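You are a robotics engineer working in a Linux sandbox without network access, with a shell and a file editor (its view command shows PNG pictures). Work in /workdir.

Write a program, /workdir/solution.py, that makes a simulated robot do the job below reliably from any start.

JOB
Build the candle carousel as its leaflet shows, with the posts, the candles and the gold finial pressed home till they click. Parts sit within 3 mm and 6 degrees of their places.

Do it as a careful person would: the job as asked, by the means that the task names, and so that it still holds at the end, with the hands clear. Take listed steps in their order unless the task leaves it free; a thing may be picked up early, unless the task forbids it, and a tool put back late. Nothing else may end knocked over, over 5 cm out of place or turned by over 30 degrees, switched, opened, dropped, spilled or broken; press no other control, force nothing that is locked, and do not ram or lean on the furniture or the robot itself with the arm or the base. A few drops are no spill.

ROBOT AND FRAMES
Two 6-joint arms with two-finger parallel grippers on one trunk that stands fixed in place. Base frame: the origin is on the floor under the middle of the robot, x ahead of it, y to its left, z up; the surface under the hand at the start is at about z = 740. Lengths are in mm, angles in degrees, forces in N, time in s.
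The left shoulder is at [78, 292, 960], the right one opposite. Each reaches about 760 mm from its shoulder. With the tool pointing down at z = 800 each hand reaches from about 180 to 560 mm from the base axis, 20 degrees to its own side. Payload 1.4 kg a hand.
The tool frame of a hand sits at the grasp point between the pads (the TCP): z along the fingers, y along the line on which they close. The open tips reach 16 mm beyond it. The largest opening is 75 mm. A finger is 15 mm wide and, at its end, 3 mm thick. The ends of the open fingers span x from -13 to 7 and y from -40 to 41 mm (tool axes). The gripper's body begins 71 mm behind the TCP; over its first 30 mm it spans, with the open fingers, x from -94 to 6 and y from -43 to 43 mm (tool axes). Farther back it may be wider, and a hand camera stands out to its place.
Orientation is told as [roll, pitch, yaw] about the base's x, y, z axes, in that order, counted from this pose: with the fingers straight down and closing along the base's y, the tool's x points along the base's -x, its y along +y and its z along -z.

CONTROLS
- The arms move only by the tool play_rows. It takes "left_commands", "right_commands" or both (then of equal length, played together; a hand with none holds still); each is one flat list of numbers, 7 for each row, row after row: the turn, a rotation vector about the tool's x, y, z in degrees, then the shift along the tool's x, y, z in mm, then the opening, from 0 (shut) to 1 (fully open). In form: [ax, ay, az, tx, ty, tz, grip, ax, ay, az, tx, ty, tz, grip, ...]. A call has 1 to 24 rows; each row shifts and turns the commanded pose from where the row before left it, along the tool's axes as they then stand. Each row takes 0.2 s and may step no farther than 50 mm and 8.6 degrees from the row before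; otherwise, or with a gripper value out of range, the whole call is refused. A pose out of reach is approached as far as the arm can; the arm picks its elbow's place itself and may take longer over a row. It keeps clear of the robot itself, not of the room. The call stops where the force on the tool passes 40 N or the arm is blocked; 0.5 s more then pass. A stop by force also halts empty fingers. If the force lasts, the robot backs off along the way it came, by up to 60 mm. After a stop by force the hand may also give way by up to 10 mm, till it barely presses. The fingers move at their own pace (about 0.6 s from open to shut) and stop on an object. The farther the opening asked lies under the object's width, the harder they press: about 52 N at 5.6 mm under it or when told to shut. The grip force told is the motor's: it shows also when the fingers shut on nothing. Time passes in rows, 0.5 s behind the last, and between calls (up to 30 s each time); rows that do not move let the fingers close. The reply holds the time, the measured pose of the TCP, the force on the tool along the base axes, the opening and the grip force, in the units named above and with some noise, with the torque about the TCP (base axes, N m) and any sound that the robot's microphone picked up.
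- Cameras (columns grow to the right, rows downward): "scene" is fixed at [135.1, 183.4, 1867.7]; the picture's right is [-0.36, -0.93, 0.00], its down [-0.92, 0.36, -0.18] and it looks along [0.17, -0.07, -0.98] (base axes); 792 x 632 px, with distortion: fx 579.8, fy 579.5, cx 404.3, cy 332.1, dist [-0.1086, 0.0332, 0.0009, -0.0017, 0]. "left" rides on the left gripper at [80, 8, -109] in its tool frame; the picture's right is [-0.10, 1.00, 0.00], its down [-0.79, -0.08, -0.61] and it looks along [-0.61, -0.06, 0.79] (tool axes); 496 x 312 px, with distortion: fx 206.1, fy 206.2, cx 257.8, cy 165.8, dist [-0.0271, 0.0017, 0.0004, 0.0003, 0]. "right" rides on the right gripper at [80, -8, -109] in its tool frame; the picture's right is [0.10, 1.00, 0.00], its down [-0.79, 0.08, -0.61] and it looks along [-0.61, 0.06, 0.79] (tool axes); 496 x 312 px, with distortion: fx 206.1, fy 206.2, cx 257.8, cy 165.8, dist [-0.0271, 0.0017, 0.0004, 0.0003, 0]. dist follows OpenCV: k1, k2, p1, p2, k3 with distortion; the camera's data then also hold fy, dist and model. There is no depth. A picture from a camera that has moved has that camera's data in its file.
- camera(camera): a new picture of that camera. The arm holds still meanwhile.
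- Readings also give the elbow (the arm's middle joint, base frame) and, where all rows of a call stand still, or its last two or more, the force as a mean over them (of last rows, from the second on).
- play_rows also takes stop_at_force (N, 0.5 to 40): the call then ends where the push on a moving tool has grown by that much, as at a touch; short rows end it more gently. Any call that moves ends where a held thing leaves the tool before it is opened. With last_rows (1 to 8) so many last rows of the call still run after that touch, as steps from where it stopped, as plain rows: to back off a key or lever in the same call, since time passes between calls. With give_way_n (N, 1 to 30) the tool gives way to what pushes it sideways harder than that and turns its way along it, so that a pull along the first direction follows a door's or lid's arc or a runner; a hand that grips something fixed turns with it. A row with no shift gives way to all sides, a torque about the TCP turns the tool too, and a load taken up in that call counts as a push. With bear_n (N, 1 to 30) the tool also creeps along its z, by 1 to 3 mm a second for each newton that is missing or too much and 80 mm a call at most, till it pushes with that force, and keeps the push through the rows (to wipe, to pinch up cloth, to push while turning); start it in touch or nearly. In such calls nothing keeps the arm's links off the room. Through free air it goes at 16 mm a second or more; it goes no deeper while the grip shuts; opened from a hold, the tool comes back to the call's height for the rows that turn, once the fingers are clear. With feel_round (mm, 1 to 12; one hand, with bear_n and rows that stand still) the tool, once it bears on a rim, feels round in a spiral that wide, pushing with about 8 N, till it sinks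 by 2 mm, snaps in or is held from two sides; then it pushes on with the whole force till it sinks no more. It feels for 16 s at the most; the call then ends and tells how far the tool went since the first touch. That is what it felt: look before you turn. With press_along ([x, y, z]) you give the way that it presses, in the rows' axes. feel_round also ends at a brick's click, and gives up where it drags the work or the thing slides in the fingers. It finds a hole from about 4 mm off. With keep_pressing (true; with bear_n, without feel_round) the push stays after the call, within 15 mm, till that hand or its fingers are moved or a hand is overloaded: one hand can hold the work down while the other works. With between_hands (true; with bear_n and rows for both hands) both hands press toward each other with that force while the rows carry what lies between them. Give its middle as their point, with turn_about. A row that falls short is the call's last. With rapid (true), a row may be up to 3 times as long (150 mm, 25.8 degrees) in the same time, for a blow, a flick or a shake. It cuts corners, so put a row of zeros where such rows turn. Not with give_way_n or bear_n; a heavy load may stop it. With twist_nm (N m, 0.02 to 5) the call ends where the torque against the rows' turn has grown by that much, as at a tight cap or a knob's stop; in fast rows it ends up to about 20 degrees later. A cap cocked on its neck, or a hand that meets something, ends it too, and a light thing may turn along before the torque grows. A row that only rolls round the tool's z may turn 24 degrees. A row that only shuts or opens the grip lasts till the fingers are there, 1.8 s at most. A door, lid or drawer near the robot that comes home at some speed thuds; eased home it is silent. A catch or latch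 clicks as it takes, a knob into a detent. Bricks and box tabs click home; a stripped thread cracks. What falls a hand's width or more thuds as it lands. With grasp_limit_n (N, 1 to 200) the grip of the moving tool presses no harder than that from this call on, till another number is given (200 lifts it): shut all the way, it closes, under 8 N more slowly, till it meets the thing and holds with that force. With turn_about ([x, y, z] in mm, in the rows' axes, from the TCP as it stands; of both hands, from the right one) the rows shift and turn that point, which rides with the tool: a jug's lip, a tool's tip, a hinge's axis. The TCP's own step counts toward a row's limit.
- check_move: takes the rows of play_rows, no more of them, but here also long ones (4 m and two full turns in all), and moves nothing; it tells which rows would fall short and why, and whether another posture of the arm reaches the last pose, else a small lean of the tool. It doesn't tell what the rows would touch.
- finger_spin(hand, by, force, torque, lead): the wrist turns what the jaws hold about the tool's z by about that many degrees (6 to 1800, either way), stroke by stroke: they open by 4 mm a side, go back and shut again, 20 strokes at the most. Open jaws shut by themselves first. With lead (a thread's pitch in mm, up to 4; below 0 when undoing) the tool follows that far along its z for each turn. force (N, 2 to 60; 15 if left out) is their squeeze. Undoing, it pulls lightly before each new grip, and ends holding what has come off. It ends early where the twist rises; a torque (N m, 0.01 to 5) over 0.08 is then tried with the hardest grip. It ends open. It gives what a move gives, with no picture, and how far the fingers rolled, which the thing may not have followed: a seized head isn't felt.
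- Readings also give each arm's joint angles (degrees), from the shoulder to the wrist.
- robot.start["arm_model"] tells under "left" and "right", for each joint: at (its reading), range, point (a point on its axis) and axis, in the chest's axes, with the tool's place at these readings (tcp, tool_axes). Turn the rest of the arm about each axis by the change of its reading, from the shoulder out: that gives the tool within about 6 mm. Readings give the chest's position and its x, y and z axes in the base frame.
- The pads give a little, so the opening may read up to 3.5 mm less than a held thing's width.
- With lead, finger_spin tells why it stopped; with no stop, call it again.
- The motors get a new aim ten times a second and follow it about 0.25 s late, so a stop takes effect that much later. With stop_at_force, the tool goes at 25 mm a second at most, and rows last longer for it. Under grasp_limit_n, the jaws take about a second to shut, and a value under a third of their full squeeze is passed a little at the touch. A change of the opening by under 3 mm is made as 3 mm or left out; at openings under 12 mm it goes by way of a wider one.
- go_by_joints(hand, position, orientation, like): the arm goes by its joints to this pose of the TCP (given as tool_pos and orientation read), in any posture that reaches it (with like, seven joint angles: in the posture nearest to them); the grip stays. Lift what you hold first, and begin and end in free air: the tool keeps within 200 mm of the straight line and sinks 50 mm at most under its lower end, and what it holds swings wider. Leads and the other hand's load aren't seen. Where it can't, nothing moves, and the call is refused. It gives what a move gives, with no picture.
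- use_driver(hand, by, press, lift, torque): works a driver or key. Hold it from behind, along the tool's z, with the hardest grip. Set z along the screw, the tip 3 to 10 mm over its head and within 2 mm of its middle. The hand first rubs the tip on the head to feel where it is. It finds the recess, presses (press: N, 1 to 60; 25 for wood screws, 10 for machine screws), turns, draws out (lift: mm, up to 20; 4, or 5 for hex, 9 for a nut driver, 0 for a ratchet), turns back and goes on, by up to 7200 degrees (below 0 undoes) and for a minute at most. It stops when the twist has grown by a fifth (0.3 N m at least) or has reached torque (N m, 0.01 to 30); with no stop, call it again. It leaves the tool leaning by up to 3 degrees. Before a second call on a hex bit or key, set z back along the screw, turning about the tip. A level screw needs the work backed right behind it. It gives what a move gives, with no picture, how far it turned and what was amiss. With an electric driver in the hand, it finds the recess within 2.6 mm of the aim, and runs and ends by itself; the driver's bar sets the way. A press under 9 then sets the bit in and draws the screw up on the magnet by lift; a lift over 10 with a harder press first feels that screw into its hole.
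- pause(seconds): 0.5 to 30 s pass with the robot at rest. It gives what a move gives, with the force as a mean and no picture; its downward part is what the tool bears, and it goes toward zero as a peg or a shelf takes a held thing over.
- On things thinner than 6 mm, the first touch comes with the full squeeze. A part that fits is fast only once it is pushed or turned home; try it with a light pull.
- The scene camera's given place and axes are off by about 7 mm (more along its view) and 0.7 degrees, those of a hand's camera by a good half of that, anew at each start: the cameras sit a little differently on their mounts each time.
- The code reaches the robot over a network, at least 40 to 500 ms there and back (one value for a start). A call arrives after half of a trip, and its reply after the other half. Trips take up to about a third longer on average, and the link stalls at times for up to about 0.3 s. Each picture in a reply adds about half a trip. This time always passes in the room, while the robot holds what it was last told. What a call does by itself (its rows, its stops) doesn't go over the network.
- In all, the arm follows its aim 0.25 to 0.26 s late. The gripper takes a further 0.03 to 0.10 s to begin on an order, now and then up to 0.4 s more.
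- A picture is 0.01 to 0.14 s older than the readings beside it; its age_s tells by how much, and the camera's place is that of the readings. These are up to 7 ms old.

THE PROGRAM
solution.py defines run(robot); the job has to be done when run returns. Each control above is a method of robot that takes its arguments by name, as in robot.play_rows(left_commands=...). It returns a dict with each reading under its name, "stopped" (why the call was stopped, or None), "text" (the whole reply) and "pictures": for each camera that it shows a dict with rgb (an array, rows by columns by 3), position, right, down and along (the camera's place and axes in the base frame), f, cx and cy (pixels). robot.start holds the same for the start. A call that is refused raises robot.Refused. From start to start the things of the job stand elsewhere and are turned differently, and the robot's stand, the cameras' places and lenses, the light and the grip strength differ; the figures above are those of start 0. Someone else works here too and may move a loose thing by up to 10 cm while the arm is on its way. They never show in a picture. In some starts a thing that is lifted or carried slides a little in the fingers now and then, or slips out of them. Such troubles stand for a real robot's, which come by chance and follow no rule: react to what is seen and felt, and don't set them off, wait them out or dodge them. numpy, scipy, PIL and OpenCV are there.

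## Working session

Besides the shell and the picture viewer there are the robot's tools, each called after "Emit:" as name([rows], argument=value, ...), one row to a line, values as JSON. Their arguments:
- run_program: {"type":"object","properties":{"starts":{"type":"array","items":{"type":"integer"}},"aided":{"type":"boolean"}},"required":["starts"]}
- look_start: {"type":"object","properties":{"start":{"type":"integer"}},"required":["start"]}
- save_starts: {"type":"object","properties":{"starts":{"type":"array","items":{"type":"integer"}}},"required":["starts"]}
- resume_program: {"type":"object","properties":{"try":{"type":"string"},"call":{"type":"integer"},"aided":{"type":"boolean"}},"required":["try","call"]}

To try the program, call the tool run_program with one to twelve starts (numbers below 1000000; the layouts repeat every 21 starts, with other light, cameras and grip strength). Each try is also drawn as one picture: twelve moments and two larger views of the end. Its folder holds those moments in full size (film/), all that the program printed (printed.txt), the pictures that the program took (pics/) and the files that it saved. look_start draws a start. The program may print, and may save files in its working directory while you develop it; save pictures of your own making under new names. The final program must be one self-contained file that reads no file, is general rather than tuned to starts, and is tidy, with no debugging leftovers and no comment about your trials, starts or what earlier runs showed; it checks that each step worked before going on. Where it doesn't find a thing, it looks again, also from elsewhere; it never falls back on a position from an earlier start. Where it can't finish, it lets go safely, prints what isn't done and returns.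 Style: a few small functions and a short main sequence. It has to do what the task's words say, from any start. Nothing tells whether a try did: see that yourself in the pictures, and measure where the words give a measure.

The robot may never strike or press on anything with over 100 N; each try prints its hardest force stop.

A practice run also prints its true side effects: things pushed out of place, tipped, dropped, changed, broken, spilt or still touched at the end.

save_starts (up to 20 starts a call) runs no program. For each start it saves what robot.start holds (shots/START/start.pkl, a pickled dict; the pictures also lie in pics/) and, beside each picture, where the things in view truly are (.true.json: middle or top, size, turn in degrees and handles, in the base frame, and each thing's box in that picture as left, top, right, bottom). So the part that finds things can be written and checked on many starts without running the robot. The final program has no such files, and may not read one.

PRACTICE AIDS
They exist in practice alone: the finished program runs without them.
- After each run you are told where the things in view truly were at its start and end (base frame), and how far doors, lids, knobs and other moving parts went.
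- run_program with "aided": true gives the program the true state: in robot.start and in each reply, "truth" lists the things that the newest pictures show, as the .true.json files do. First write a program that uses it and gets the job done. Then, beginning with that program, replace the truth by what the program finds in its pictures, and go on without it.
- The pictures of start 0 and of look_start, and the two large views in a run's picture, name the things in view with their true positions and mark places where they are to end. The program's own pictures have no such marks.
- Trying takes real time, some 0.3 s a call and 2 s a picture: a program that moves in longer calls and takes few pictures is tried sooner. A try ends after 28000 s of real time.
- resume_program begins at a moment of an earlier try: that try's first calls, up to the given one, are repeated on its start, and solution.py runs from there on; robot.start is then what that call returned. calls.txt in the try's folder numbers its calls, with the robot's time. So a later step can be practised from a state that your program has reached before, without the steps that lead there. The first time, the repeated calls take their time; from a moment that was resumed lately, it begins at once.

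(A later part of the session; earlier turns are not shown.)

```bash
cd /workdir && cat src/o_build.py src/c_parts.py
```

```text
# ---------------------------------------------------------------- building

# How many actions one part may take.
PATIENCE = 24
BASE_WEIGHT = 6.0


class Builder(Handler):
    """Goes through the leaflet's steps."""

    def __init__(self, robot):
        super().__init__(robot)
        self.spins, self.base_moves, self.stock_taken, self.actions = 0, 0, False, Counter()

    def done(self, name, parent):
        return self.world.parent.get(name) == parent and (name in self.clicked or not PARTS[kind(name)].clicks)

    def open_steps(self):
        """The steps that are not done, each with the parts that it still lacks."""
        steps = [([name for name in names if not self.done(name, parent)], parent, seats)
                 for names, parent, seats in STEPS]
        return [step for step in steps if step[0]]

    def free_seats(self, parent, seats):
        """The seats that may be filled next: any peg, else the farthest one."""
        free = sorted((np.array(seat, float) for seat in seats if not self.world.occupied(parent, seat)),
                      key=lambda seat: -carry(self.world.pose(parent), seat)[0])
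        return free if parent == "turntable" else free[:1]

    def insert(self, name, parent, seats):
        """Brings the held part into one of some seats."""
        world = self.world
        self.arms[world.parent[name]].clicked = False
        for spot in TRIES:
            ways = [(*placing(world, name, world.pose(parent) @ pose(seat), rise_from(name)), seat) for seat in seats]
            _, stance, seat = max(ways, key=lambda way: way[0])
            log('  try', name, spot, '%.0f' % _)  #D
            if stance is None:
                self.set_down(name, free_poses(world, name))
                raise Trouble(f"the {name} could not reach its seat as it was held")
            seating = Seating(self, name, parent, seat)
            if seating.thread(stance, spot):
                if seating.part.clicks and can_press(world, name, seating.side, seating.arm.pose()):
                    seating.press()
                return seating.release()
        raise Trouble(f"the {name} did not go into its seat")

    def press_home(self, name, parent, seats):
        """Takes a part that sits loosely in its seat from above, and presses it home."""
        world = self.world
        self.survey("scene")
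        seat = min(np.array(seats, float), key=lambda seat: np.linalg.norm(seat - world.anchor[name][:3, 3]))
        grip = choose_press(world, name, self.tried)
        if grip is None:
            raise Trouble(f"no hand can press the {name}")
        log(name, 'regrip', *grip[1:3])  #D
        self.tried[name, grip.side, grip.lean] += 1
        self.reach_for(name, grip.side, grip.pick)
        self.arms[grip.side].clicked = False
        self.close_on(name, grip.side)
        seating = Seating(self, name, parent, seat)
        seating.press()
        seating.release()

    def spin_turntable(self, angle):
        """Turns the turntable by its shaft, by up to this angle."""
        world, strokes = self.world, []
        P, way = world.pose("turntable"), int(np.sign(angle))
        for side, lean in product(SIDES, (15, 30, 45)):
            room, hand, run = Room(world, side, P[0, 3] + 35), hand_shape(side, PARTS["turntable"].width + GAPE), []
            for T in tool_poses("turntable", P, hold("turntable", lean))[::way]:
                score = comfort(room, T, 0)
                run = run + [(score, T)] if score > 0 and room.clearance(T, hand) > 6 else []
                part = run[-max(round(abs(angle) / (10 * DEG)), 2) - 1:]
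                if len(part) > 1:
                    strokes.append((10 * len(part) + min(score for score, _ in part), side, [T for _, T in part]))
        if not strokes:
            raise Trouble("no hand can turn the turntable")
        _, side, poses = max(strokes, key=lambda stroke: stroke[0])
        log('  spin', angle / DEG, side, len(poses))  #D
        arm = self.arms[side]
        self.reach_for("turntable", side, poses[0])
        arm.grip(0)
        L, start, P = world.relative(side, "turntable"), arm.pose(), world.pose("turntable")
        arm.follow([world.solve(side, P @ pose([0, 0, 0], rz(way * 5 * DEG * k)) @ inv(P) @ start)
                    for k in range(1, 2 * len(poses) - 1)])
        R = (inv(world.pose("base")) @ arm.pose() @ L)[:3, :3]
        log('   spun', (inv(world.pose("base")) @ arm.pose() @ L)[:3, 3], arm.reply[side + '_contact_force'], arm.width, heard(arm.reply))  #D
        self.let_go("turntable", side, "base", pose(STEPS[0][2][0], swing(R[:, 2], UP) @ R), doubts(0.35, 0.5, 4))
        self.look(side, "base", "turntable", *world.children("turntable"), spins={"turntable": 40})

    def move_base(self, goal):
        """Carries the bare base by its pin to a pose, just clear of the table."""
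        world, options, P = self.world, [], self.world.pose("base")
        log('move base', D(gap(P, goal)))  #D
        self.base_moves += 1
        for side, lean in product(SIDES, PARTS["base"].leans):
            room = Room(world, side)
            poses = [T for T in tool_poses("base", P, hold("base", lean)) if comfort(room, goal @ inv(P) @ T, 25) > 25]
            options.append((*best_pose(room, "base", P, poses, 25), side))
        score, T, side = max(options, key=lambda option: option[0])
        if score < 0:
            raise Trouble("no hand can reach the base")
        arm = self.arms[side]
        self.reach_for("base", side, T)
        arm.grip(0)
        L = world.relative(side, "base")
        for stop, weight in ((lifted(P, 10), BASE_WEIGHT), (lifted(goal, 9), BASE_WEIGHT), (lifted(goal, -2), 0)):
            path = arm.line(stop @ inv(L), 6)
            arm.follow(path, [weight * UP] * len(path))
            log('   carried', D(gap(stop, arm.pose() @ L)), arm.reply[side + '_contact_force'], arm.width, heard(arm.reply))  #D
        now = arm.pose() @ L
        flat = pose(np.r_[now[:2, 3], TABLE], swing(now[:3, 2], UP) @ now[:3, :3])
        self.let_go("base", side, None, flat, doubts([5, 5, 0.3], 0.1, 6))
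        if self.look(side, "base", spins={"base": 55}).get("base", 0) < FOUND:
            raise Trouble("the base does not show where it was put")

    def base_goal(self):
        """Where the bare base has to go for the hands to build on it; None if it stays."""
        if self.base_moves >= 5 or self.world.children("base") or buildable(self.world, self.world.pose("base")):
            return None
        return choose_base_pose(self.world)

    def relay(self, name, goals, least):
        """Puts a part down elsewhere or the other way up, if it can then be taken well. Tells whether it did."""
        for goal in goals:
            if way := choose_relay(self.world, name, goal, self.tried, least):
                log('relay', way[0][:3], way[1][:3, 3], way[1][:3, 2])  #D
                self.take(name, way[0])
                self.set_down(name, [way[1], *free_poses(self.world, name)])
                return True
        return False

    def locate(self, names, parent):
        """Makes sure where these parts are, and what they go on. Gives those that were found."""
        world = self.world
        self.survey("scene")
        if parent in self.missing() or set(names) & set(self.missing()):
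            self.find_missing()
        names = [name for name in names if name in world.parent]
        if not names or parent not in world.parent:
            raise Trouble("a part cannot be found")
        for name in names:
            P = world.pose(name)
            if world.parent[name] is None and (P[2, 2] < 0.7 or P[2, 3] > TABLE + 10 or name == "finial"):
                self.inspect(name)
        return [name for name in names if world.parent[name] != parent]

    def fetch(self, names, parent, seats):
        """Takes one of these parts so that it can go into one of these seats, or does what that needs first."""
        world, names = self.world, self.locate(names, parent)
        if not names:
            return
        if (goal := self.base_goal()) is not None:
            return self.move_base(goal)
        seats = self.free_seats(parent, seats)
        goals = [world.pose(parent) @ pose(seat) for seat in seats]
        grips = [(choose_grip(world, name, goal, self.tried), name) for name, goal in product(names, goals)]
        grip, name = max(grips, key=lambda option: option[0].score if option[0] else -np.inf)
        log(name, grip and '%.0f %s %d' % grip[:3], 't', max(a.reply['t'] for a in self.arms.values()))  #D
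        score = grip.score if grip else -GAIN
        may_spin = kind(name) in FIGURES and self.spins < 2 and score <= GOOD_GRIP
        angle = choose_spin(world, name, seats, self.tried) if may_spin else 0
        self.spins = self.spins + 1 if angle else 0
        if angle:
            self.spin_turntable(angle)
        elif score + GAIN >= GOOD_GRIP or not self.relay(name, goals, score + GAIN):
            if not grip:
                raise Trouble(f"no hand can take the {name} to its seat")
            self.take(name, grip)

    def advance(self, names, parent, seats):
        """Does the next thing that a step needs."""
        held, loose = self.held(), [name for name in names if self.world.parent.get(name) == parent]
        if not self.stock_taken:
            self.take_stock()
            self.stock_taken = True
        elif held in names and parent in self.world.parent and self.base_goal() is None:
            self.insert(held, parent, self.free_seats(parent, seats))
        elif held:
            self.set_down(held, free_poses(self.world, held))
        elif loose:
            self.press_home(loose[0], parent, seats)
        else:
            self.fetch(names, parent, seats)

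    def recover(self, troubles):
        """Draws the hands back and looks round; after repeated trouble puts the held part aside."""
        name = self.held()
        for side, arm in self.arms.items():
            if side not in self.parked:
                if not self.world.children(side):
                    arm.grip(min(75, max(arm.opening, arm.width + GAPE)))
                if troubles > 1:
                    self.world.loosen(side + " offsets", np.full(6, 0.3 * DEG))
                self.back_off(side)
                arm.take_stand()
                self.survey(side)
        if not name and troubles > 1:
            self.park(*SIDES)
        self.survey("scene")
        if name and troubles % 2 == 0:
            self.set_down(name, free_poses(self.world, name))

    def build(self):
        """Works till all steps are done, or till one part has taken too many goes."""
        troubles, shaken = Counter(), False
        while steps := self.open_steps():
            stage = len(steps), len(steps[0][0])
            self.actions[stage] += 1
            if self.actions[stage] > PATIENCE:
                return
            try:
                if shaken:
                    shaken = False
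                    self.recover(troubles[stage])
                else:
                    self.advance(*steps[0])
            except Exception as trouble:
                print(trouble)
                log('TROUBLE', trouble, '' if isinstance(trouble, (Trouble, self.robot.Refused)) else __import__('traceback').format_exc())  #D
                troubles[stage], shaken = troubles[stage] + 1, True

    def review(self):
        """A last look at the carousel and round it, for a part that has come off again."""
        with suppress(Exception):
            if "base" in self.world.parent:
                self.survey(self.view(lifted(self.world.pose("base"), 60)[:3, 3], 300))
            self.park(*SIDES)
            self.survey("scene")

    def clear_hands(self):
        """Puts down whatever is still held and takes both hands away."""
        for _ in range(3):
            with suppress(Exception):
                if name := self.held():
                    self.back_off(self.world.parent[name])
                    self.set_down(name, free_poses(self.world, name))
        for side, _ in product(SIDES, range(3)):
            with suppress(Exception):
                if side not in self.parked:
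                    self.back_off(side)
                    self.park(side)


# ---------------------------------------------------------------- the parts and the gripper

def box(xs, ys, zs):
    return [(x, y, z) for x in xs for y in ys for z in zs]


def around(count, radius):
    return [(radius * np.cos(a), radius * np.sin(a)) for a in np.arange(count) * 2 * np.pi / count]


def blade(angle):
    corners = [(r, side * half, face) for r, half in ((11, 3.5), (69.9, 13)) for side in (-1, 1) for face in (-1, 1)]
    return (corners @ rx(24 * DEG).T + 7.1 * UP) @ rz(angle).T, PINE


SOCKETS = [(78, 0), (-78, 0)]
CUPS = [(58, 62), (58, -62), (-58, 62), (-58, -62)]
PEGS = around(3, 33)
SLOTS = [(x, y) for x in (-60, 0, 60) for y in (-30, 30)]

SHAPES = {
    "base": Shape(
        [(0, 0, [(102.6, 0.4, WALNUT), (106.4, 6.4, WALNUT), (106.6, 7.5, WALNUT), (104.2, 14.5, WALNUT),
                 (100.5, 20, WALNUT), (11.9, 20, PLAIN), (11.9, 24.6, BRASS), (2.5, 24.6, PLAIN), (2.5, 52, PLAIN),
                 (0, 57, PLAIN)])]
        + [(x, y, [(13.9, 20, PINE), (13.9, 33.1, PINE), (9.3, 33.1, PLAIN), (9.3, 20, PLAIN)]) for x, y in SOCKETS]
        + [(x, y, [(10.75, 20, PLAIN), (10.75, 30.9, BRASS), (7.3, 30.9, PLAIN), (7.3, 20, PLAIN)]) for x, y in CUPS]),
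    "turntable": Shape(
        [(0, 0, [(0, 0, PLAIN), (53, 0, PLAIN), (53, 2.1, RED), (53, 7.5, PINE), (8.8, 7.5, PINE), (8.8, 74.3, PINE),
                 (5.95, 74.3, PINE), (5.95, 144.7, PINE), (3.45, 144.7, BRASS), (3.45, 177, BRASS), (1.8, 178.6, BRASS),
                 (0, 178.6, PLAIN)])]
        + [(x, y, [(2.8, 7.5, PINE), (2.8, 17, PLAIN), (0, 17.2, PLAIN)]) for x, y in PEGS]),
    "toadstool": Shape([(0, 0, [(0, 0.2, PLAIN), (9, 0.2, PALE), (9, 25.85, RED), (15, 25.85, RED), (15, 35.5, RED),
                                (11, 42.5, RED), (6.1, 44.4, RED), (0, 46.1, PLAIN)])]),
    "tree": Shape([(0, 0, [(0, 0, PLAIN), (11.75, 0, WALNUT), (11.75, 13.8, GREEN), (15.25, 13.8, GREEN),
                           (15.25, 23.7, GREEN), (8.9, 30.8, GREEN), (12.9, 30.8, GREEN), (12.9, 39.9, GREEN),
                           (5.8, 46.75, GREEN), (8.95, 46.75, GREEN), (1.2, 61.5, GREEN), (0, 61.5, PLAIN)])]),
    "post": Shape([(0, 0, [(0, 0, PLAIN), (8.95, 0, PINE), (8.95, 29.85, PINE), (6.55, 35.8, PINE), (8.95, 41.75, PINE),
                           (6.55, 47.8, PINE), (8.95, 53.75, PINE), (8.95, 109.7, GREEN), (8.95, 115.8, PINE),
                           (8.95, 129.85, PINE), (3.9, 129.85, PINE), (3.9, 145, PINE), (3, 146, PINE),
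                           (0, 146, PLAIN)])]),
    "candle": Shape([(0, 0, [(0, 0.8, RED), (6.95, 0.8, RED), (6.95, 63.8, RED), (1.15, 71.3, PLAIN),
                             (0, 71.3, PLAIN)])]),
    "bridge": Shape([(x, 0, [(r, 13.6, HOLE), (0, 13.6, PLAIN)]) for x, r in ((-78, 5), (0, 7.45), (78, 5))],
                    [(box((-95.85, 95.85), (-13.95, 13.95), (0, 13.5)), GREEN)]),
    "fan": Shape([(0, 0, [(0, 0.2, RED), (14.7, 0.2, RED), (14.7, 23.7, RED), (3.6, 23.7, PLAIN), (3.6, 5, PLAIN)])],
                 [blade(k * np.pi / 4) for k in range(8)]),
    "finial": Shape([(0, 0, [(0, 10, PLAIN), (3.7, 10, PLAIN), (3.7, -0.2, BRASS), (9.3, -0.2, BRASS),
                             (9.3, 9.8, BRASS), (10.5, 13, BRASS), (10.95, 17, BRASS), (10.65, 20.5, BRASS),
                             (6.75, 24.4, BRASS), (2.9, 27.8, BRASS), (0.9, 33.7, BRASS), (0, 33.7, PLAIN)])]),
    "block": Shape(hulls=[(box((-85, 85), (-52.1, 52.1), (0, 22.4)), PINE)]),
}


@lru_cache(50)
def rod_shape(length, radius):
    return Shape([(0, 0, [(r * radius, z, PLAIN) for r, z in
                          ((0, -radius), (0.7, -0.7 * radius), (1, 0), (1, length), (0.7, length + 0.7 * radius),
                           (0, length + radius))])])


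def rod(a, b, radius):
    """The shape and the pose of a rounded rod from point a to point b."""
    return rod_shape(round(np.linalg.norm(b - a)) + 1, radius), pose(a, swing(UP, unit(b - a + 1e-6)))


@lru_cache(200)
def hand_shape(side, opening):
    """The gripper, in the tool's frame."""
    sign = 1 if side == "left" else -1
    tip = [(5.5, 0, 15), (5.5, 3, 15), (-4, 0, 14), (-4, 2, 14)]
    knee = [(5.5, 0, -14), (5.5, 6.8, -14), (-25, 0, -14), (-25, 2, -14)]
    shin = [(5.5, 0, -50), (5.5, 22.3, -50), (-51, 0, -50), (-51, 8, -50)]
    root = [(5.5, 0, -63), (5.5, 24, -54), (5.5, 25, -63), (-60, 0, -63), (-60, 10, -63)]
    hulls = [(np.array(corners) * [1, way, 1] + [0, way * opening / 2, 0], paint) for way in (-1, 1)
             for corners, paint in ((tip + knee, BLACK), (knee + shin, BLACK), (shin + root, PLAIN),
                                    (box((-94, 5.5), (0, 25), (-71, -63)), PLAIN))]
    hulls.append((box((-94, 5.5), (sign * (opening / 2 - 35), sign * opening / 2), (-76, -64)), PLAIN))
    hulls.append((box((-94, 6), (-43, 43), (-101, -74)), PLAIN))
    hulls.append((box((-75, -13), (-31, 31), (-190, -101)), PLAIN))
    return Shape(hulls=hulls)
```

Emit:
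run_program(starts=[100,101,102,103,104,105,106,107,108,109,110,111])

```text
start 100: the program ran to its end; ended at 1177 s after 664 calls; force stops 0; side effects: none; picture: runs/028_start100/film.png
truly, at the start (base frame, mm): carousel base middle [540.0, 27.0, 768.0], turned 96.0 degrees; carousel turntable middle [490.0, 220.0, 829.0], turned 96.0 degrees; wooden fir tree middle [351.0, 268.0, 771.0], turned 29.0 degrees; wooden toadstool middle [556.0, 340.0, 763.0], turned 58.0 degrees; wooden toadstool middle [367.0, 185.0, 763.0], turned -140.0 degrees; green bridge middle [412.0, -222.0, 747.0], turned 87.0 degrees; carousel fan wheel middle [291.0, -260.0, 752.0], turned 76.0 degrees; turned post middle [601.0, -227.0, 818.0], turned -81.0 degrees; turned post middle [611.0, -286.0, 818.0], turned -81.0 degrees; red carousel candle middle [533.0, -177.0, 778.0], turned -81.0 degrees; red carousel candle middle [542.0, -236.0, 778.0], turned -81.0 degrees; red carousel candle middle [552.0, -296.0, 778.0], turned -81.0 degrees; red carousel candle middle [592.0, -168.0, 778.0], turned -81.0 degrees; gold finial middle [277.0, 16.0, 751.0], turned 36.0 degrees
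truly, at the end (base frame, mm): carousel base middle [522.0, 41.0, 768.0], turned 111.0 degrees; carousel turntable middle [522.0, 41.0, 855.0], turned -54.0 degrees; wooden fir tree middle [496.0, 22.0, 805.0], turned -2.0 degrees; wooden toadstool middle [553.0, 28.0, 797.0], turned -133.0 degrees; wooden toadstool middle [519.0, 74.0, 797.0], turned 59.0 degrees; green bridge middle [523.0, 41.0, 897.0], turned 111.0 degrees; carousel fan wheel middle [522.0, 41.0, 923.0], turned 116.0 degrees; turned post middle [495.0, 114.0, 833.0], turned -52.0 degrees; turned post middle [550.0, -32.0, 833.0], turned -51.0 degrees; red carousel candle middle [601.0, 8.0, 793.0], turned -100.0 degrees; red carousel candle middle [444.0, 73.0, 793.0], turned -52.0 degrees; red carousel candle middle [485.0, -35.0, 793.0], turned -70.0 degrees; red carousel candle middle [560.0, 117.0, 793.0], turned -122.0 degrees; gold finial middle [522.0, 41.0, 953.0], turned 165.0 degrees
the candle 3 did not go into its seat
the candle 4 did not go into its seat
The carousel is built.

start 101: the program ran to its end; ended at 939 s after 472 calls; force stops 0; side effects: none; picture: runs/028_start101/film.png
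truly, at the start (base frame, mm): carousel base middle [560.0, -60.0, 768.0], turned 89.0 degrees; carousel turntable middle [599.0, 223.0, 829.0], turned 95.0 degrees; wooden fir tree middle [532.0, 101.0, 771.0], turned -19.0 degrees; wooden toadstool middle [397.0, -155.0, 763.0], turned 120.0 degrees; wooden toadstool middle [451.0, 101.0, 763.0], turned -71.0 degrees; green bridge middle [381.0, 8.0, 747.0], turned 101.0 degrees; carousel fan wheel middle [394.0, -314.0, 752.0], turned 132.0 degrees; turned post middle [599.0, -321.0, 818.0], turned -89.0 degrees; turned post middle [600.0, -381.0, 818.0], turned -89.0 degrees; red carousel candle middle [539.0, -262.0, 778.0], turned -89.0 degrees; red carousel candle middle [539.0, -322.0, 778.0], turned -89.0 degrees; red carousel candle middle [540.0, -382.0, 778.0], turned -89.0 degrees; red carousel candle middle [599.0, -261.0, 778.0], turned -89.0 degrees; gold finial middle [451.0, 197.0, 751.0], turned -118.0 degrees; drilled storage block middle [569.0, -322.0, 751.0], turned -89.0 degrees
truly, at the end (base frame, mm): carousel base middle [524.0, -46.0, 768.0], turned 63.0 degrees; carousel turntable middle [524.0, -45.0, 855.0], turned -61.0 degrees; wooden fir tree middle [496.0, -61.0, 805.0], turned -30.0 degrees; wooden toadstool middle [524.0, -13.0, 797.0], turned 8.0 degrees; wooden toadstool middle [552.0, -63.0, 797.0], turned 120.0 degrees; green bridge middle [525.0, -46.0, 897.0], turned 63.0 degrees; carousel fan wheel middle [524.0, -45.0, 923.0], turned -180.0 degrees; turned post middle [489.0, -115.0, 833.0], turned -80.0 degrees; turned post middle [559.0, 24.0, 833.0], turned -69.0 degrees; red carousel candle middle [494.0, 34.0, 793.0], turned -40.0 degrees; red carousel candle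 middle [605.0, -21.0, 793.0], turned -19.0 degrees; red carousel candle middle [553.0, -125.0, 793.0], turned -10.0 degrees; red carousel candle middle [442.0, -70.0, 793.0], turned -50.0 degrees; gold finial middle [524.0, -45.0, 953.0], turned 132.0 degrees
The carousel is built.

start 102: the program ran to its end; ended at 976 s after 517 calls; force stops 0; side effects: none; picture: runs/028_start102/film.png
truly, at the start (base frame, mm): carousel base middle [480.0, 42.0, 768.0], turned -88.0 degrees; carousel turntable middle [531.0, 332.0, 829.0], turned 73.0 degrees; wooden fir tree middle [303.0, 252.0, 771.0], turned -11.0 degrees; wooden toadstool middle [450.0, 191.0, 763.0], turned 15.0 degrees; wooden toadstool middle [364.0, 452.0, 763.0], turned -165.0 degrees; green bridge middle [293.0, 120.0, 747.0], turned 74.0 degrees; carousel fan wheel middle [400.0, -170.0, 752.0], turned -1.0 degrees; turned post middle [630.0, -187.0, 818.0], turned -95.0 degrees; turned post middle [625.0, -247.0, 818.0], turned -95.0 degrees; red carousel candle middle [575.0, -123.0, 778.0], turned -95.0 degrees; red carousel candle middle [570.0, -182.0, 778.0], turned -95.0 degrees; red carousel candle middle [566.0, -242.0, 778.0], turned -95.0 degrees; red carousel candle middle [635.0, -127.0, 778.0], turned -95.0 degrees; gold finial middle [368.0, 210.0, 751.0], turned -144.0 degrees; drilled storage block middle [600.0, -185.0, 751.0], turned -95.0 degrees
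truly, at the end (base frame, mm): carousel base middle [480.0, 42.0, 768.0], turned -88.0 degrees; carousel turntable middle [480.0, 42.0, 855.0], turned 31.0 degrees; wooden fir tree middle [497.0, 14.0, 805.0], turned 6.0 degrees; wooden toadstool middle [447.0, 41.0, 797.0], turned 5.0 degrees; wooden toadstool middle [496.0, 71.0, 797.0], turned 45.0 degrees; green bridge middle [480.0, 42.0, 897.0], turned 92.0 degrees; carousel fan wheel middle [480.0, 42.0, 923.0], turned 19.0 degrees; turned post middle [482.0, -36.0, 833.0], turned -74.0 degrees; turned post middle [477.0, 120.0, 833.0], turned -78.0 degrees; red carousel candle middle [540.0, 102.0, 793.0], turned -165.0 degrees; red carousel candle middle [544.0, -14.0, 793.0], turned -74.0 degrees; red carousel candle middle [420.0, -18.0, 793.0], turned -33.0 degrees; red carousel candle middle [416.0, 98.0, 793.0], turned -73.0 degrees; gold finial middle [480.0, 42.0, 953.0], turned 158.0 degrees
the turntable is not where it was
The carousel is built.

start 103: the program ran to its end; ended at 1144 s after 479 calls; force stops 0; side effects: none; picture: runs/028_start103/film.png
truly, at the start (base frame, mm): carousel base middle [453.0, 197.0, 768.0], turned -88.0 degrees; carousel turntable middle [490.0, 395.0, 829.0], turned 31.0 degrees; wooden fir tree middle [297.0, 225.0, 771.0], turned 42.0 degrees; wooden toadstool middle [384.0, 403.0, 763.0], turned 178.0 degrees; wooden toadstool middle [332.0, 467.0, 763.0], turned -172.0 degrees; green bridge middle [225.0, 70.0, 747.0], turned 81.0 degrees; carousel fan wheel middle [380.0, -181.0, 752.0], turned 167.0 degrees; turned post middle [584.0, -51.0, 818.0], turned -95.0 degrees; turned post middle [580.0, -111.0, 818.0],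 turned -95.0 degrees; red carousel candle middle [529.0, 13.0, 778.0], turned -95.0 degrees; red carousel candle middle [525.0, -46.0, 778.0], turned -95.0 degrees; red carousel candle middle [520.0, -106.0, 778.0], turned -95.0 degrees; red carousel candle middle [589.0, 9.0, 778.0], turned -95.0 degrees; gold finial middle [227.0, 534.0, 751.0], turned 1.0 degrees
truly, at the end (base frame, mm): carousel base middle [449.0, 197.0, 768.0], turned -74.0 degrees; carousel turntable middle [449.0, 197.0, 855.0], turned 131.0 degrees; wooden fir tree middle [473.0, 219.0, 805.0], turned -177.0 degrees; wooden toadstool middle [455.0, 165.0, 797.0], turned -101.0 degrees; wooden toadstool middle [418.0, 208.0, 797.0], turned 169.0 degrees; green bridge middle [450.0, 197.0, 897.0], turned 106.0 degrees; carousel fan wheel middle [449.0, 197.0, 923.0], turned -178.0 degrees; turned post middle [428.0, 272.0, 833.0], turned -54.0 degrees; turned post middle [470.0, 122.0, 833.0], turned -64.0 degrees; red carousel candle middle [524.0, 158.0, 793.0], turned -145.0 degrees; red carousel candle middle [493.0, 270.0, 793.0], turned -54.0 degrees; red carousel candle middle [405.0, 125.0, 793.0], turned -34.0 degrees; red carousel candle middle [373.0, 237.0, 793.0], turned -65.0 degrees; gold finial middle [449.0, 197.0, 953.0], turned 162.0 degrees
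The carousel is built.

start 104: the program ran to its end; ended at 1233 s after 557 calls; force stops 0; side effects: none; picture: runs/028_start104/film.png
truly, at the start (base frame, mm): carousel base middle [462.0, 160.0, 768.0], turned -100.0 degrees; carousel turntable middle [478.0, 396.0, 829.0], turned -161.0 degrees; wooden fir tree middle [339.0, 455.0, 771.0], turned -150.0 degrees; wooden toadstool middle [338.0, 384.0, 763.0], turned -14.0 degrees; wooden toadstool middle [503.0, 532.0, 763.0], turned -152.0 degrees; green bridge middle [279.0, 160.0, 747.0], turned 106.0 degrees; carousel fan wheel middle [294.0, -202.0, 752.0], turned -117.0 degrees; turned post middle [545.0, -104.0, 818.0], turned -93.0 degrees; turned post middle [541.0, -164.0, 818.0], turned -93.0 degrees; red carousel candle middle [488.0, -41.0, 778.0], turned -93.0 degrees; red carousel candle middle [485.0, -101.0, 778.0], turned -93.0 degrees; red carousel candle middle [481.0, -161.0, 778.0], turned -93.0 degrees; red carousel candle middle [548.0, -44.0, 778.0], turned -93.0 degrees; gold finial middle [353.0, -41.0, 751.0], turned 174.0 degrees; drilled storage block middle [515.0, -102.0, 751.0], turned -93.0 degrees; carousel leaflet middle [719.0, 35.0, 873.0], turned -93.0 degrees
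truly, at the end (base frame, mm): carousel base middle [446.0, 146.0, 768.0], turned -102.0 degrees; carousel turntable middle [450.0, 145.0, 857.0], turned 61.0 degrees; wooden fir tree middle [419.0, 129.0, 807.0], turned 150.0 degrees; wooden toadstool middle [475.0, 130.0, 797.0], turned 103.0 degrees; wooden toadstool middle [446.0, 179.0, 799.0], turned 93.0 degrees; green bridge middle [452.0, 144.0, 905.0], turned 73.0 degrees; carousel fan wheel middle [453.0, 143.0, 925.0], turned -107.0 degrees; turned post middle [462.0, 222.0, 833.0], turned -64.0 degrees; turned post middle [429.0, 70.0, 833.0], turned -84.0 degrees; red carousel candle middle [519.0, 190.0, 793.0], turned -83.0 degrees; red carousel candle middle [397.0, 216.0, 793.0], turned -73.0 degrees; red carousel candle middle [494.0, 76.0, 793.0], turned -34.0 degrees; red carousel candle middle [373.0, 103.0, 793.0], turned -61.0 degrees; gold finial middle [454.0, 143.0, 954.0], turned -82.0 degrees
the finial could not reach its seat as it was held
no hand can take the bridge to its seat
no hand can take the bridge to its seat
no hand can take the bridge to its seat
no hand can take the bridge to its seat
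no hand can take the bridge to its seat
no hand can take the bridge to its seat
no hand can take the bridge to its seat
no hand can take the bridge to its seat
no hand can take the bridge to its seat
Not done: bridge.

start 105: the program ran to its end; ended at 848 s after 428 calls; force stops 0; side effects: none; picture: runs/028_start105/film.png
truly, at the start (base frame, mm): carousel base middle [457.0, 194.0, 768.0], turned -178.0 degrees; carousel turntable middle [489.0, 493.0, 829.0], turned 116.0 degrees; wooden fir tree middle [321.0, 339.0, 771.0], turned 141.0 degrees; wooden toadstool middle [285.0, 429.0, 763.0], turned 177.0 degrees; wooden toadstool middle [362.0, 598.0, 763.0], turned 77.0 degrees; green bridge middle [224.0, 244.0, 747.0], turned -84.0 degrees; carousel fan wheel middle [348.0, -160.0, 752.0], turned -65.0 degrees; turned post middle [565.0, -36.0, 818.0], turned -86.0 degrees; turned post middle [570.0, -96.0, 818.0], turned -86.0 degrees; red carousel candle middle [501.0, 19.0, 778.0], turned -86.0 degrees; red carousel candle middle [505.0, -41.0, 778.0], turned -86.0 degrees; red carousel candle middle [510.0, -101.0, 778.0], turned -86.0 degrees; red carousel candle middle [560.0, 24.0, 778.0], turned -86.0 degrees; gold finial middle [302.0, 144.0, 751.0], turned -91.0 degrees
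truly, at the end (base frame, mm): carousel base middle [457.0, 194.0, 768.0], turned -178.0 degrees; carousel turntable middle [457.0, 194.0, 855.0], turned -37.0 degrees; wooden fir tree middle [438.0, 167.0, 805.0], turned -159.0 degrees; wooden toadstool middle [444.0, 224.0, 797.0], turned -1.0 degrees; wooden toadstool middle [489.0, 190.0, 797.0], turned -123.0 degrees; green bridge middle [458.0, 194.0, 897.0], turned 2.0 degrees; carousel fan wheel middle [456.0, 194.0, 923.0], turned 23.0 degrees; turned post middle [535.0, 196.0, 833.0], turned -115.0 degrees; turned post middle [379.0, 191.0, 833.0], turned -45.0 degrees; red carousel candle middle [513.0, 257.0, 793.0], turned -54.0 degrees; red carousel candle middle [517.0, 133.0, 793.0], turned -47.0 degrees; red carousel candle middle [401.0, 130.0, 793.0], turned -74.0 degrees; red carousel candle middle [397.0, 254.0, 793.0], turned -87.0 degrees; gold finial middle [457.0, 194.0, 953.0], turned -123.0 degrees
The carousel is built.

start 106: the program ran to its end; ended at 1178 s after 630 calls; force stops 0; side effects: none; picture: runs/028_start106/film.png
truly, at the start (base frame, mm): carousel base middle [507.0, 104.0, 768.0], turned -86.0 degrees; carousel turntable middle [522.0, 398.0, 829.0], turned -73.0 degrees; wooden fir tree middle [304.0, 239.0, 771.0], turned 144.0 degrees; wooden toadstool middle [363.0, 376.0, 763.0], turned -91.0 degrees; wooden toadstool middle [530.0, 300.0, 763.0], turned 96.0 degrees; green bridge middle [295.0, 86.0, 747.0], turned 103.0 degrees; carousel fan wheel middle [337.0, -223.0, 752.0], turned -93.0 degrees; turned post middle [531.0, -162.0, 818.0], turned -75.0 degrees; turned post middle [547.0, -220.0, 818.0], turned -75.0 degrees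; red carousel candle middle [458.0, -120.0, 778.0], turned -75.0 degrees; red carousel candle middle [473.0, -178.0, 778.0], turned -75.0 degrees; red carousel candle middle [489.0, -236.0, 778.0], turned -75.0 degrees; red carousel candle middle [516.0, -104.0, 778.0], turned -75.0 degrees; gold finial middle [363.0, 254.0, 751.0], turned 90.0 degrees; carousel leaflet middle [734.0, 87.0, 873.0], turned -91.0 degrees; drilled storage block middle [502.0, -170.0, 751.0], turned -75.0 degrees
truly, at the end (base frame, mm): carousel base middle [489.0, 107.0, 768.0], turned -86.0 degrees; carousel turntable middle [489.0, 106.0, 855.0], turned -109.0 degrees; wooden fir tree middle [495.0, 75.0, 805.0], turned 147.0 degrees; wooden toadstool middle [514.0, 129.0, 797.0], turned 129.0 degrees; wooden toadstool middle [458.0, 117.0, 797.0], turned 70.0 degrees; green bridge middle [490.0, 106.0, 897.0], turned 94.0 degrees; carousel fan wheel middle [488.0, 106.0, 923.0], turned -64.0 degrees; turned post middle [483.0, 184.0, 833.0], turned -59.0 degrees; turned post middle [494.0, 29.0, 833.0], turned -45.0 degrees; red carousel candle middle [555.0, 53.0, 793.0], turned -116.0 degrees; red carousel candle middle [546.0, 169.0, 793.0], turned -108.0 degrees; red carousel candle middle [423.0, 160.0, 793.0], turned -55.0 degrees; red carousel candle middle [431.0, 44.0, 793.0], turned -44.0 degrees; gold finial middle [489.0, 106.0, 953.0], turned 169.0 degrees
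the candle 3 did not go into its seat
the candle 3 did not go into its seat
there is no place for the candle 3
The carousel is built.

start 107: the program ran to its end; ended at 934 s after 466 calls; force stops 0; side effects: none; picture: runs/028_start107/film.png
truly, at the start (base frame, mm): carousel base middle [489.0, 36.0, 768.0], turned -93.0 degrees; carousel turntable middle [562.0, 237.0, 829.0], turned -68.0 degrees; wooden fir tree middle [382.0, 192.0, 771.0], turned -48.0 degrees; wooden toadstool middle [385.0, 447.0, 763.0], turned -74.0 degrees; wooden toadstool middle [597.0, 373.0, 763.0], turned 144.0 degrees; green bridge middle [306.0, 27.0, 747.0], turned 107.0 degrees; carousel fan wheel middle [372.0, -201.0, 752.0], turned -33.0 degrees; turned post middle [596.0, -223.0, 818.0], turned -82.0 degrees; turned post middle [605.0, -282.0, 818.0], turned -82.0 degrees; red carousel candle middle [528.0, -172.0, 778.0], turned -82.0 degrees; red carousel candle middle [537.0, -232.0, 778.0], turned -82.0 degrees; red carousel candle middle [546.0, -291.0, 778.0], turned -82.0 degrees; red carousel candle middle [588.0, -164.0, 778.0], turned -82.0 degrees; gold finial middle [311.0, 339.0, 751.0], turned 166.0 degrees; drilled storage block middle [567.0, -227.0, 751.0], turned -82.0 degrees
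truly, at the end (base frame, mm): carousel base middle [489.0, 36.0, 768.0], turned -93.0 degrees; carousel turntable middle [489.0, 36.0, 855.0], turned -88.0 degrees; wooden fir tree middle [505.0, 8.0, 805.0], turned -18.0 degrees; wooden toadstool middle [505.0, 65.0, 797.0], turned 176.0 degrees; wooden toadstool middle [456.0, 36.0, 797.0], turned 110.0 degrees; green bridge middle [489.0, 36.0, 897.0], turned 87.0 degrees; carousel fan wheel middle [488.0, 36.0, 923.0], turned -18.0 degrees; turned post middle [484.0, -42.0, 833.0], turned -83.0 degrees; turned post middle [493.0, 114.0, 833.0], turned -51.0 degrees; red carousel candle middle [547.0, -25.0, 793.0], turned -83.0 degrees; red carousel candle middle [430.0, 97.0, 793.0], turned -41.0 degrees; red carousel candle middle [424.0, -18.0, 793.0], turned -42.0 degrees; gold finial middle [489.0, 36.0, 953.0], turned 140.0 degrees
The carousel is built.

start 108: the program ran to its end; ended at 971 s after 452 calls; force stops 0; side effects: none; picture: runs/028_start108/film.png
truly, at the start (base frame, mm): carousel base middle [451.0, -2.0, 768.0], turned -87.0 degrees; carousel turntable middle [463.0, 260.0, 829.0], turned -101.0 degrees; wooden fir tree middle [464.0, 156.0, 771.0], turned 149.0 degrees; wooden toadstool middle [265.0, 329.0, 763.0], turned 45.0 degrees; wooden toadstool middle [360.0, 243.0, 763.0], turned -159.0 degrees; green bridge middle [279.0, 70.0, 747.0], turned 70.0 degrees; carousel fan wheel middle [367.0, -321.0, 752.0], turned -177.0 degrees; turned post middle [577.0, -229.0, 818.0], turned -93.0 degrees; turned post middle [573.0, -289.0, 818.0], turned -93.0 degrees; red carousel candle middle [520.0, -166.0, 778.0], turned -93.0 degrees; red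 carousel candle middle [517.0, -226.0, 778.0], turned -93.0 degrees; red carousel candle middle [513.0, -285.0, 778.0], turned -93.0 degrees; red carousel candle middle [580.0, -169.0, 778.0], turned -93.0 degrees; gold finial middle [232.0, 249.0, 751.0], turned -168.0 degrees
truly, at the end (base frame, mm): carousel base middle [451.0, -2.0, 768.0], turned -87.0 degrees; carousel turntable middle [452.0, -2.0, 855.0], turned -134.0 degrees; wooden fir tree middle [428.0, 21.0, 805.0], turned 122.0 degrees; wooden toadstool middle [444.0, -34.0, 797.0], turned 31.0 degrees; green bridge middle [452.0, -2.0, 897.0], turned 93.0 degrees; carousel fan wheel middle [452.0, -2.0, 923.0], turned -161.0 degrees; turned post middle [456.0, -80.0, 833.0], turned -73.0 degrees; turned post middle [447.0, 76.0, 833.0], turned -83.0 degrees; red carousel candle middle [516.0, -57.0, 793.0], turned -83.0 degrees; red carousel candle middle [386.0, 53.0, 793.0], turned -76.0 degrees; red carousel candle middle [393.0, -63.0, 793.0], turned -34.0 degrees; gold finial middle [452.0, -2.0, 953.0], turned 147.0 degrees
the toadstool 2 is not between the fingers
The carousel is built.

start 109: the program ran to its end; ended at 999 s after 468 calls; force stops 0; side effects: none; picture: runs/028_start109/film.png
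truly, at the start (base frame, mm): carousel base middle [494.0, 31.0, 768.0], turned 92.0 degrees; carousel turntable middle [520.0, 276.0, 829.0], turned 113.0 degrees; wooden fir tree middle [386.0, 446.0, 771.0], turned -102.0 degrees; wooden toadstool middle [264.0, 272.0, 763.0], turned -86.0 degrees; wooden toadstool middle [383.0, 285.0, 763.0], turned -166.0 degrees; green bridge middle [324.0, 111.0, 747.0], turned 101.0 degrees; carousel fan wheel middle [321.0, -298.0, 752.0], turned -132.0 degrees; turned post middle [557.0, -189.0, 818.0], turned -96.0 degrees; turned post middle [551.0, -249.0, 818.0], turned -96.0 degrees; red carousel candle middle [503.0, -124.0, 778.0], turned -96.0 degrees; red carousel candle middle [497.0, -183.0, 778.0], turned -96.0 degrees; red carousel candle middle [491.0, -243.0, 778.0], turned -96.0 degrees; red carousel candle middle [563.0, -130.0, 778.0], turned -96.0 degrees; gold finial middle [248.0, 364.0, 751.0], turned -29.0 degrees; drilled storage block middle [527.0, -186.0, 751.0], turned -96.0 degrees
truly, at the end (base frame, mm): carousel base middle [494.0, 31.0, 768.0], turned 92.0 degrees; carousel turntable middle [494.0, 31.0, 855.0], turned -140.0 degrees; wooden fir tree middle [473.0, 56.0, 805.0], turned -163.0 degrees; wooden toadstool middle [527.0, 37.0, 797.0], turned 31.0 degrees; wooden toadstool middle [483.0, 1.0, 797.0], turned -97.0 degrees; green bridge middle [495.0, 32.0, 897.0], turned 92.0 degrees; carousel fan wheel middle [494.0, 31.0, 923.0], turned -105.0 degrees; turned post middle [491.0, 109.0, 833.0], turned -75.0 degrees; turned post middle [497.0, -47.0, 833.0], turned -76.0 degrees; red carousel candle middle [554.0, 92.0, 793.0], turned -156.0 degrees; red carousel candle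 middle [434.0, -29.0, 793.0], turned -46.0 degrees; red carousel candle middle [558.0, -24.0, 793.0], turned -87.0 degrees; red carousel candle middle [430.0, 87.0, 793.0], turned -65.0 degrees; gold finial middle [494.0, 31.0, 953.0], turned -122.0 degrees
The carousel is built.

start 110: the program ran to its end; ended at 1069 s after 489 calls; force stops 0; side effects: none; picture: runs/028_start110/film.png
truly, at the start (base frame, mm): carousel base middle [457.0, 0.0, 768.0], turned 112.0 degrees; carousel turntable middle [310.0, 332.0, 829.0], turned 39.0 degrees; wooden fir tree middle [250.0, 209.0, 771.0], turned -13.0 degrees; wooden toadstool middle [492.0, 209.0, 763.0], turned -4.0 degrees; wooden toadstool middle [566.0, 231.0, 763.0], turned 109.0 degrees; green bridge middle [227.0, 41.0, 747.0], turned -84.0 degrees; carousel fan wheel middle [318.0, -373.0, 752.0], turned 81.0 degrees; turned post middle [529.0, -256.0, 818.0], turned -87.0 degrees; turned post middle [532.0, -316.0, 818.0], turned -87.0 degrees; red carousel candle middle [465.0, -200.0, 778.0], turned -87.0 degrees; red carousel candle middle [469.0, -259.0, 778.0], turned -87.0 degrees; red carousel candle middle [472.0, -319.0, 778.0], turned -87.0 degrees; red carousel candle middle [525.0, -196.0, 778.0], turned -87.0 degrees; gold finial middle [310.0, 192.0, 751.0], turned -108.0 degrees; drilled storage block middle [499.0, -258.0, 751.0], turned -87.0 degrees
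truly, at the end (base frame, mm): carousel base middle [457.0, 0.0, 768.0], turned 112.0 degrees; carousel turntable middle [457.0, 0.0, 855.0], turned 0.0 degrees; wooden fir tree middle [457.0, -33.0, 805.0], turned -14.0 degrees; wooden toadstool middle [485.0, 17.0, 797.0], turned -103.0 degrees; wooden toadstool middle [428.0, 16.0, 797.0], turned 89.0 degrees; green bridge middle [227.0, 41.0, 747.0], turned -84.0 degrees; carousel fan wheel middle [318.0, -373.0, 752.0], turned 81.0 degrees; turned post middle [427.0, 72.0, 833.0], turned -57.0 degrees; turned post middle [486.0, -72.0, 833.0], turned -27.0 degrees; red carousel candle middle [536.0, -31.0, 793.0], turned -67.0 degrees; red carousel candle middle [492.0, 77.0, 793.0], turned -139.0 degrees; red carousel candle middle [421.0, -77.0, 793.0], turned -67.0 degrees; red carousel candle middle [389.0, -140.0, 747.0], turned -52.0 degrees; gold finial middle [310.0, 192.0, 751.0], turned -108.0 degrees
the candle 2 could not reach its seat as it was held
no hand can take the candle 2 to its seat
no hand can take the candle 2 to its seat
no hand can take the candle 2 to its seat
no hand can take the candle 2 to its seat
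no hand can take the candle 2 to its seat
no hand can take the candle 2 to its seat
no hand can take the candle 2 to its seat
no hand can take the candle 2 to its seat
no hand can take the candle 2 to its seat
no hand can take the candle 2 to its seat
no hand can take the candle 2 to its seat
no hand can take the candle 2 to its seat
Not done: candle 2, bridge, fan, finial.

start 111: the program ran to its end; ended at 810 s after 445 calls; force stops 0; side effects: none; picture: runs/028_start111/film.png
truly, at the start (base frame, mm): carousel base middle [465.0, -50.0, 768.0], turned -90.0 degrees; carousel turntable middle [476.0, 180.0, 829.0], turned 19.0 degrees; wooden fir tree middle [386.0, -190.0, 771.0], turned -33.0 degrees; wooden toadstool middle [456.0, 292.0, 763.0], turned 147.0 degrees; wooden toadstool middle [629.0, 108.0, 763.0], turned 104.0 degrees; green bridge middle [317.0, -92.0, 747.0], turned 98.0 degrees; carousel fan wheel middle [422.0, -461.0, 752.0], turned 162.0 degrees; turned post middle [614.0, -273.0, 818.0], turned -94.0 degrees; turned post middle [610.0, -333.0, 818.0], turned -94.0 degrees; red carousel candle middle [559.0, -209.0, 778.0], turned -94.0 degrees; red carousel candle middle [554.0, -269.0, 778.0], turned -94.0 degrees; red carousel candle middle [550.0, -329.0, 778.0], turned -94.0 degrees; red carousel candle middle [618.0, -213.0, 778.0], turned -94.0 degrees; gold finial middle [287.0, 56.0, 751.0], turned 159.0 degrees
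truly, at the end (base frame, mm): carousel base middle [466.0, -51.0, 768.0], turned -89.0 degrees; carousel turntable middle [465.0, -51.0, 855.0], turned -2.0 degrees; wooden fir tree middle [465.0, -84.0, 805.0], turned 12.0 degrees; wooden toadstool middle [438.0, -34.0, 797.0], turned 113.0 degrees; green bridge middle [466.0, -50.0, 897.0], turned 91.0 degrees; carousel fan wheel middle [465.0, -51.0, 923.0], turned -137.0 degrees; turned post middle [465.0, 27.0, 833.0], turned -74.0 degrees; turned post middle [466.0, -129.0, 833.0], turned -67.0 degrees; red carousel candle middle [528.0, -108.0, 793.0], turned -14.0 degrees; red carousel candle middle [404.0, -109.0, 793.0], turned -34.0 degrees; red carousel candle middle [403.0, 7.0, 793.0], turned -52.0 degrees; red carousel candle middle [527.0, 8.0, 793.0], turned -14.0 degrees; gold finial middle [465.0, -51.0, 953.0], turned -150.0 degrees
the bridge is not between the fingers
The carousel is built.
```

View /workdir/runs/028_start104/film.png

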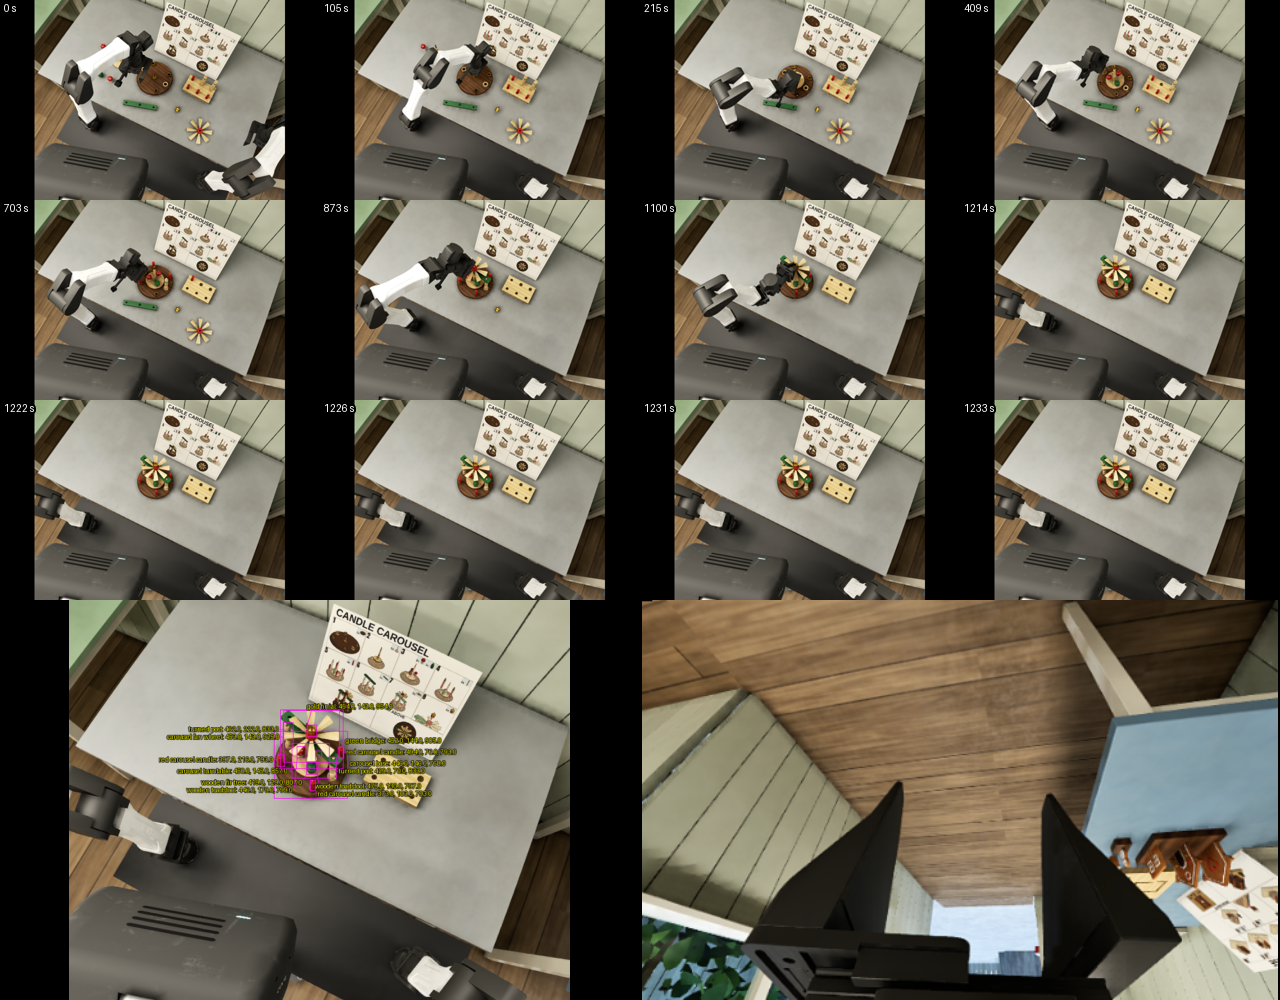

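```bash
cd /workdir; cp solution.py final_028.py; ls runs/028_start104 runs/028_start104/film; ls runs/028_start104/pics | wc -l; tail -5 runs/028_start104/calls.txt | cut -c1-300
```

```text
runs/028_start104:
calls.txt
film
film.png
pics
printed.txt
solution.py

runs/028_start104/film:
00_0s.png
01_105s.png
02_215s.png
03_409s.png
04_703s.png
05_873s.png
06_1100s.png
07_1214s.png
08_1222s.png
09_1226s.png
10_1231s.png
11_1233s.png
378
553 1228.0 s camera
554 1229.3 s camera
555 1230.6 s camera
556 1231.9 s camera
557 1233.2 s camera
```

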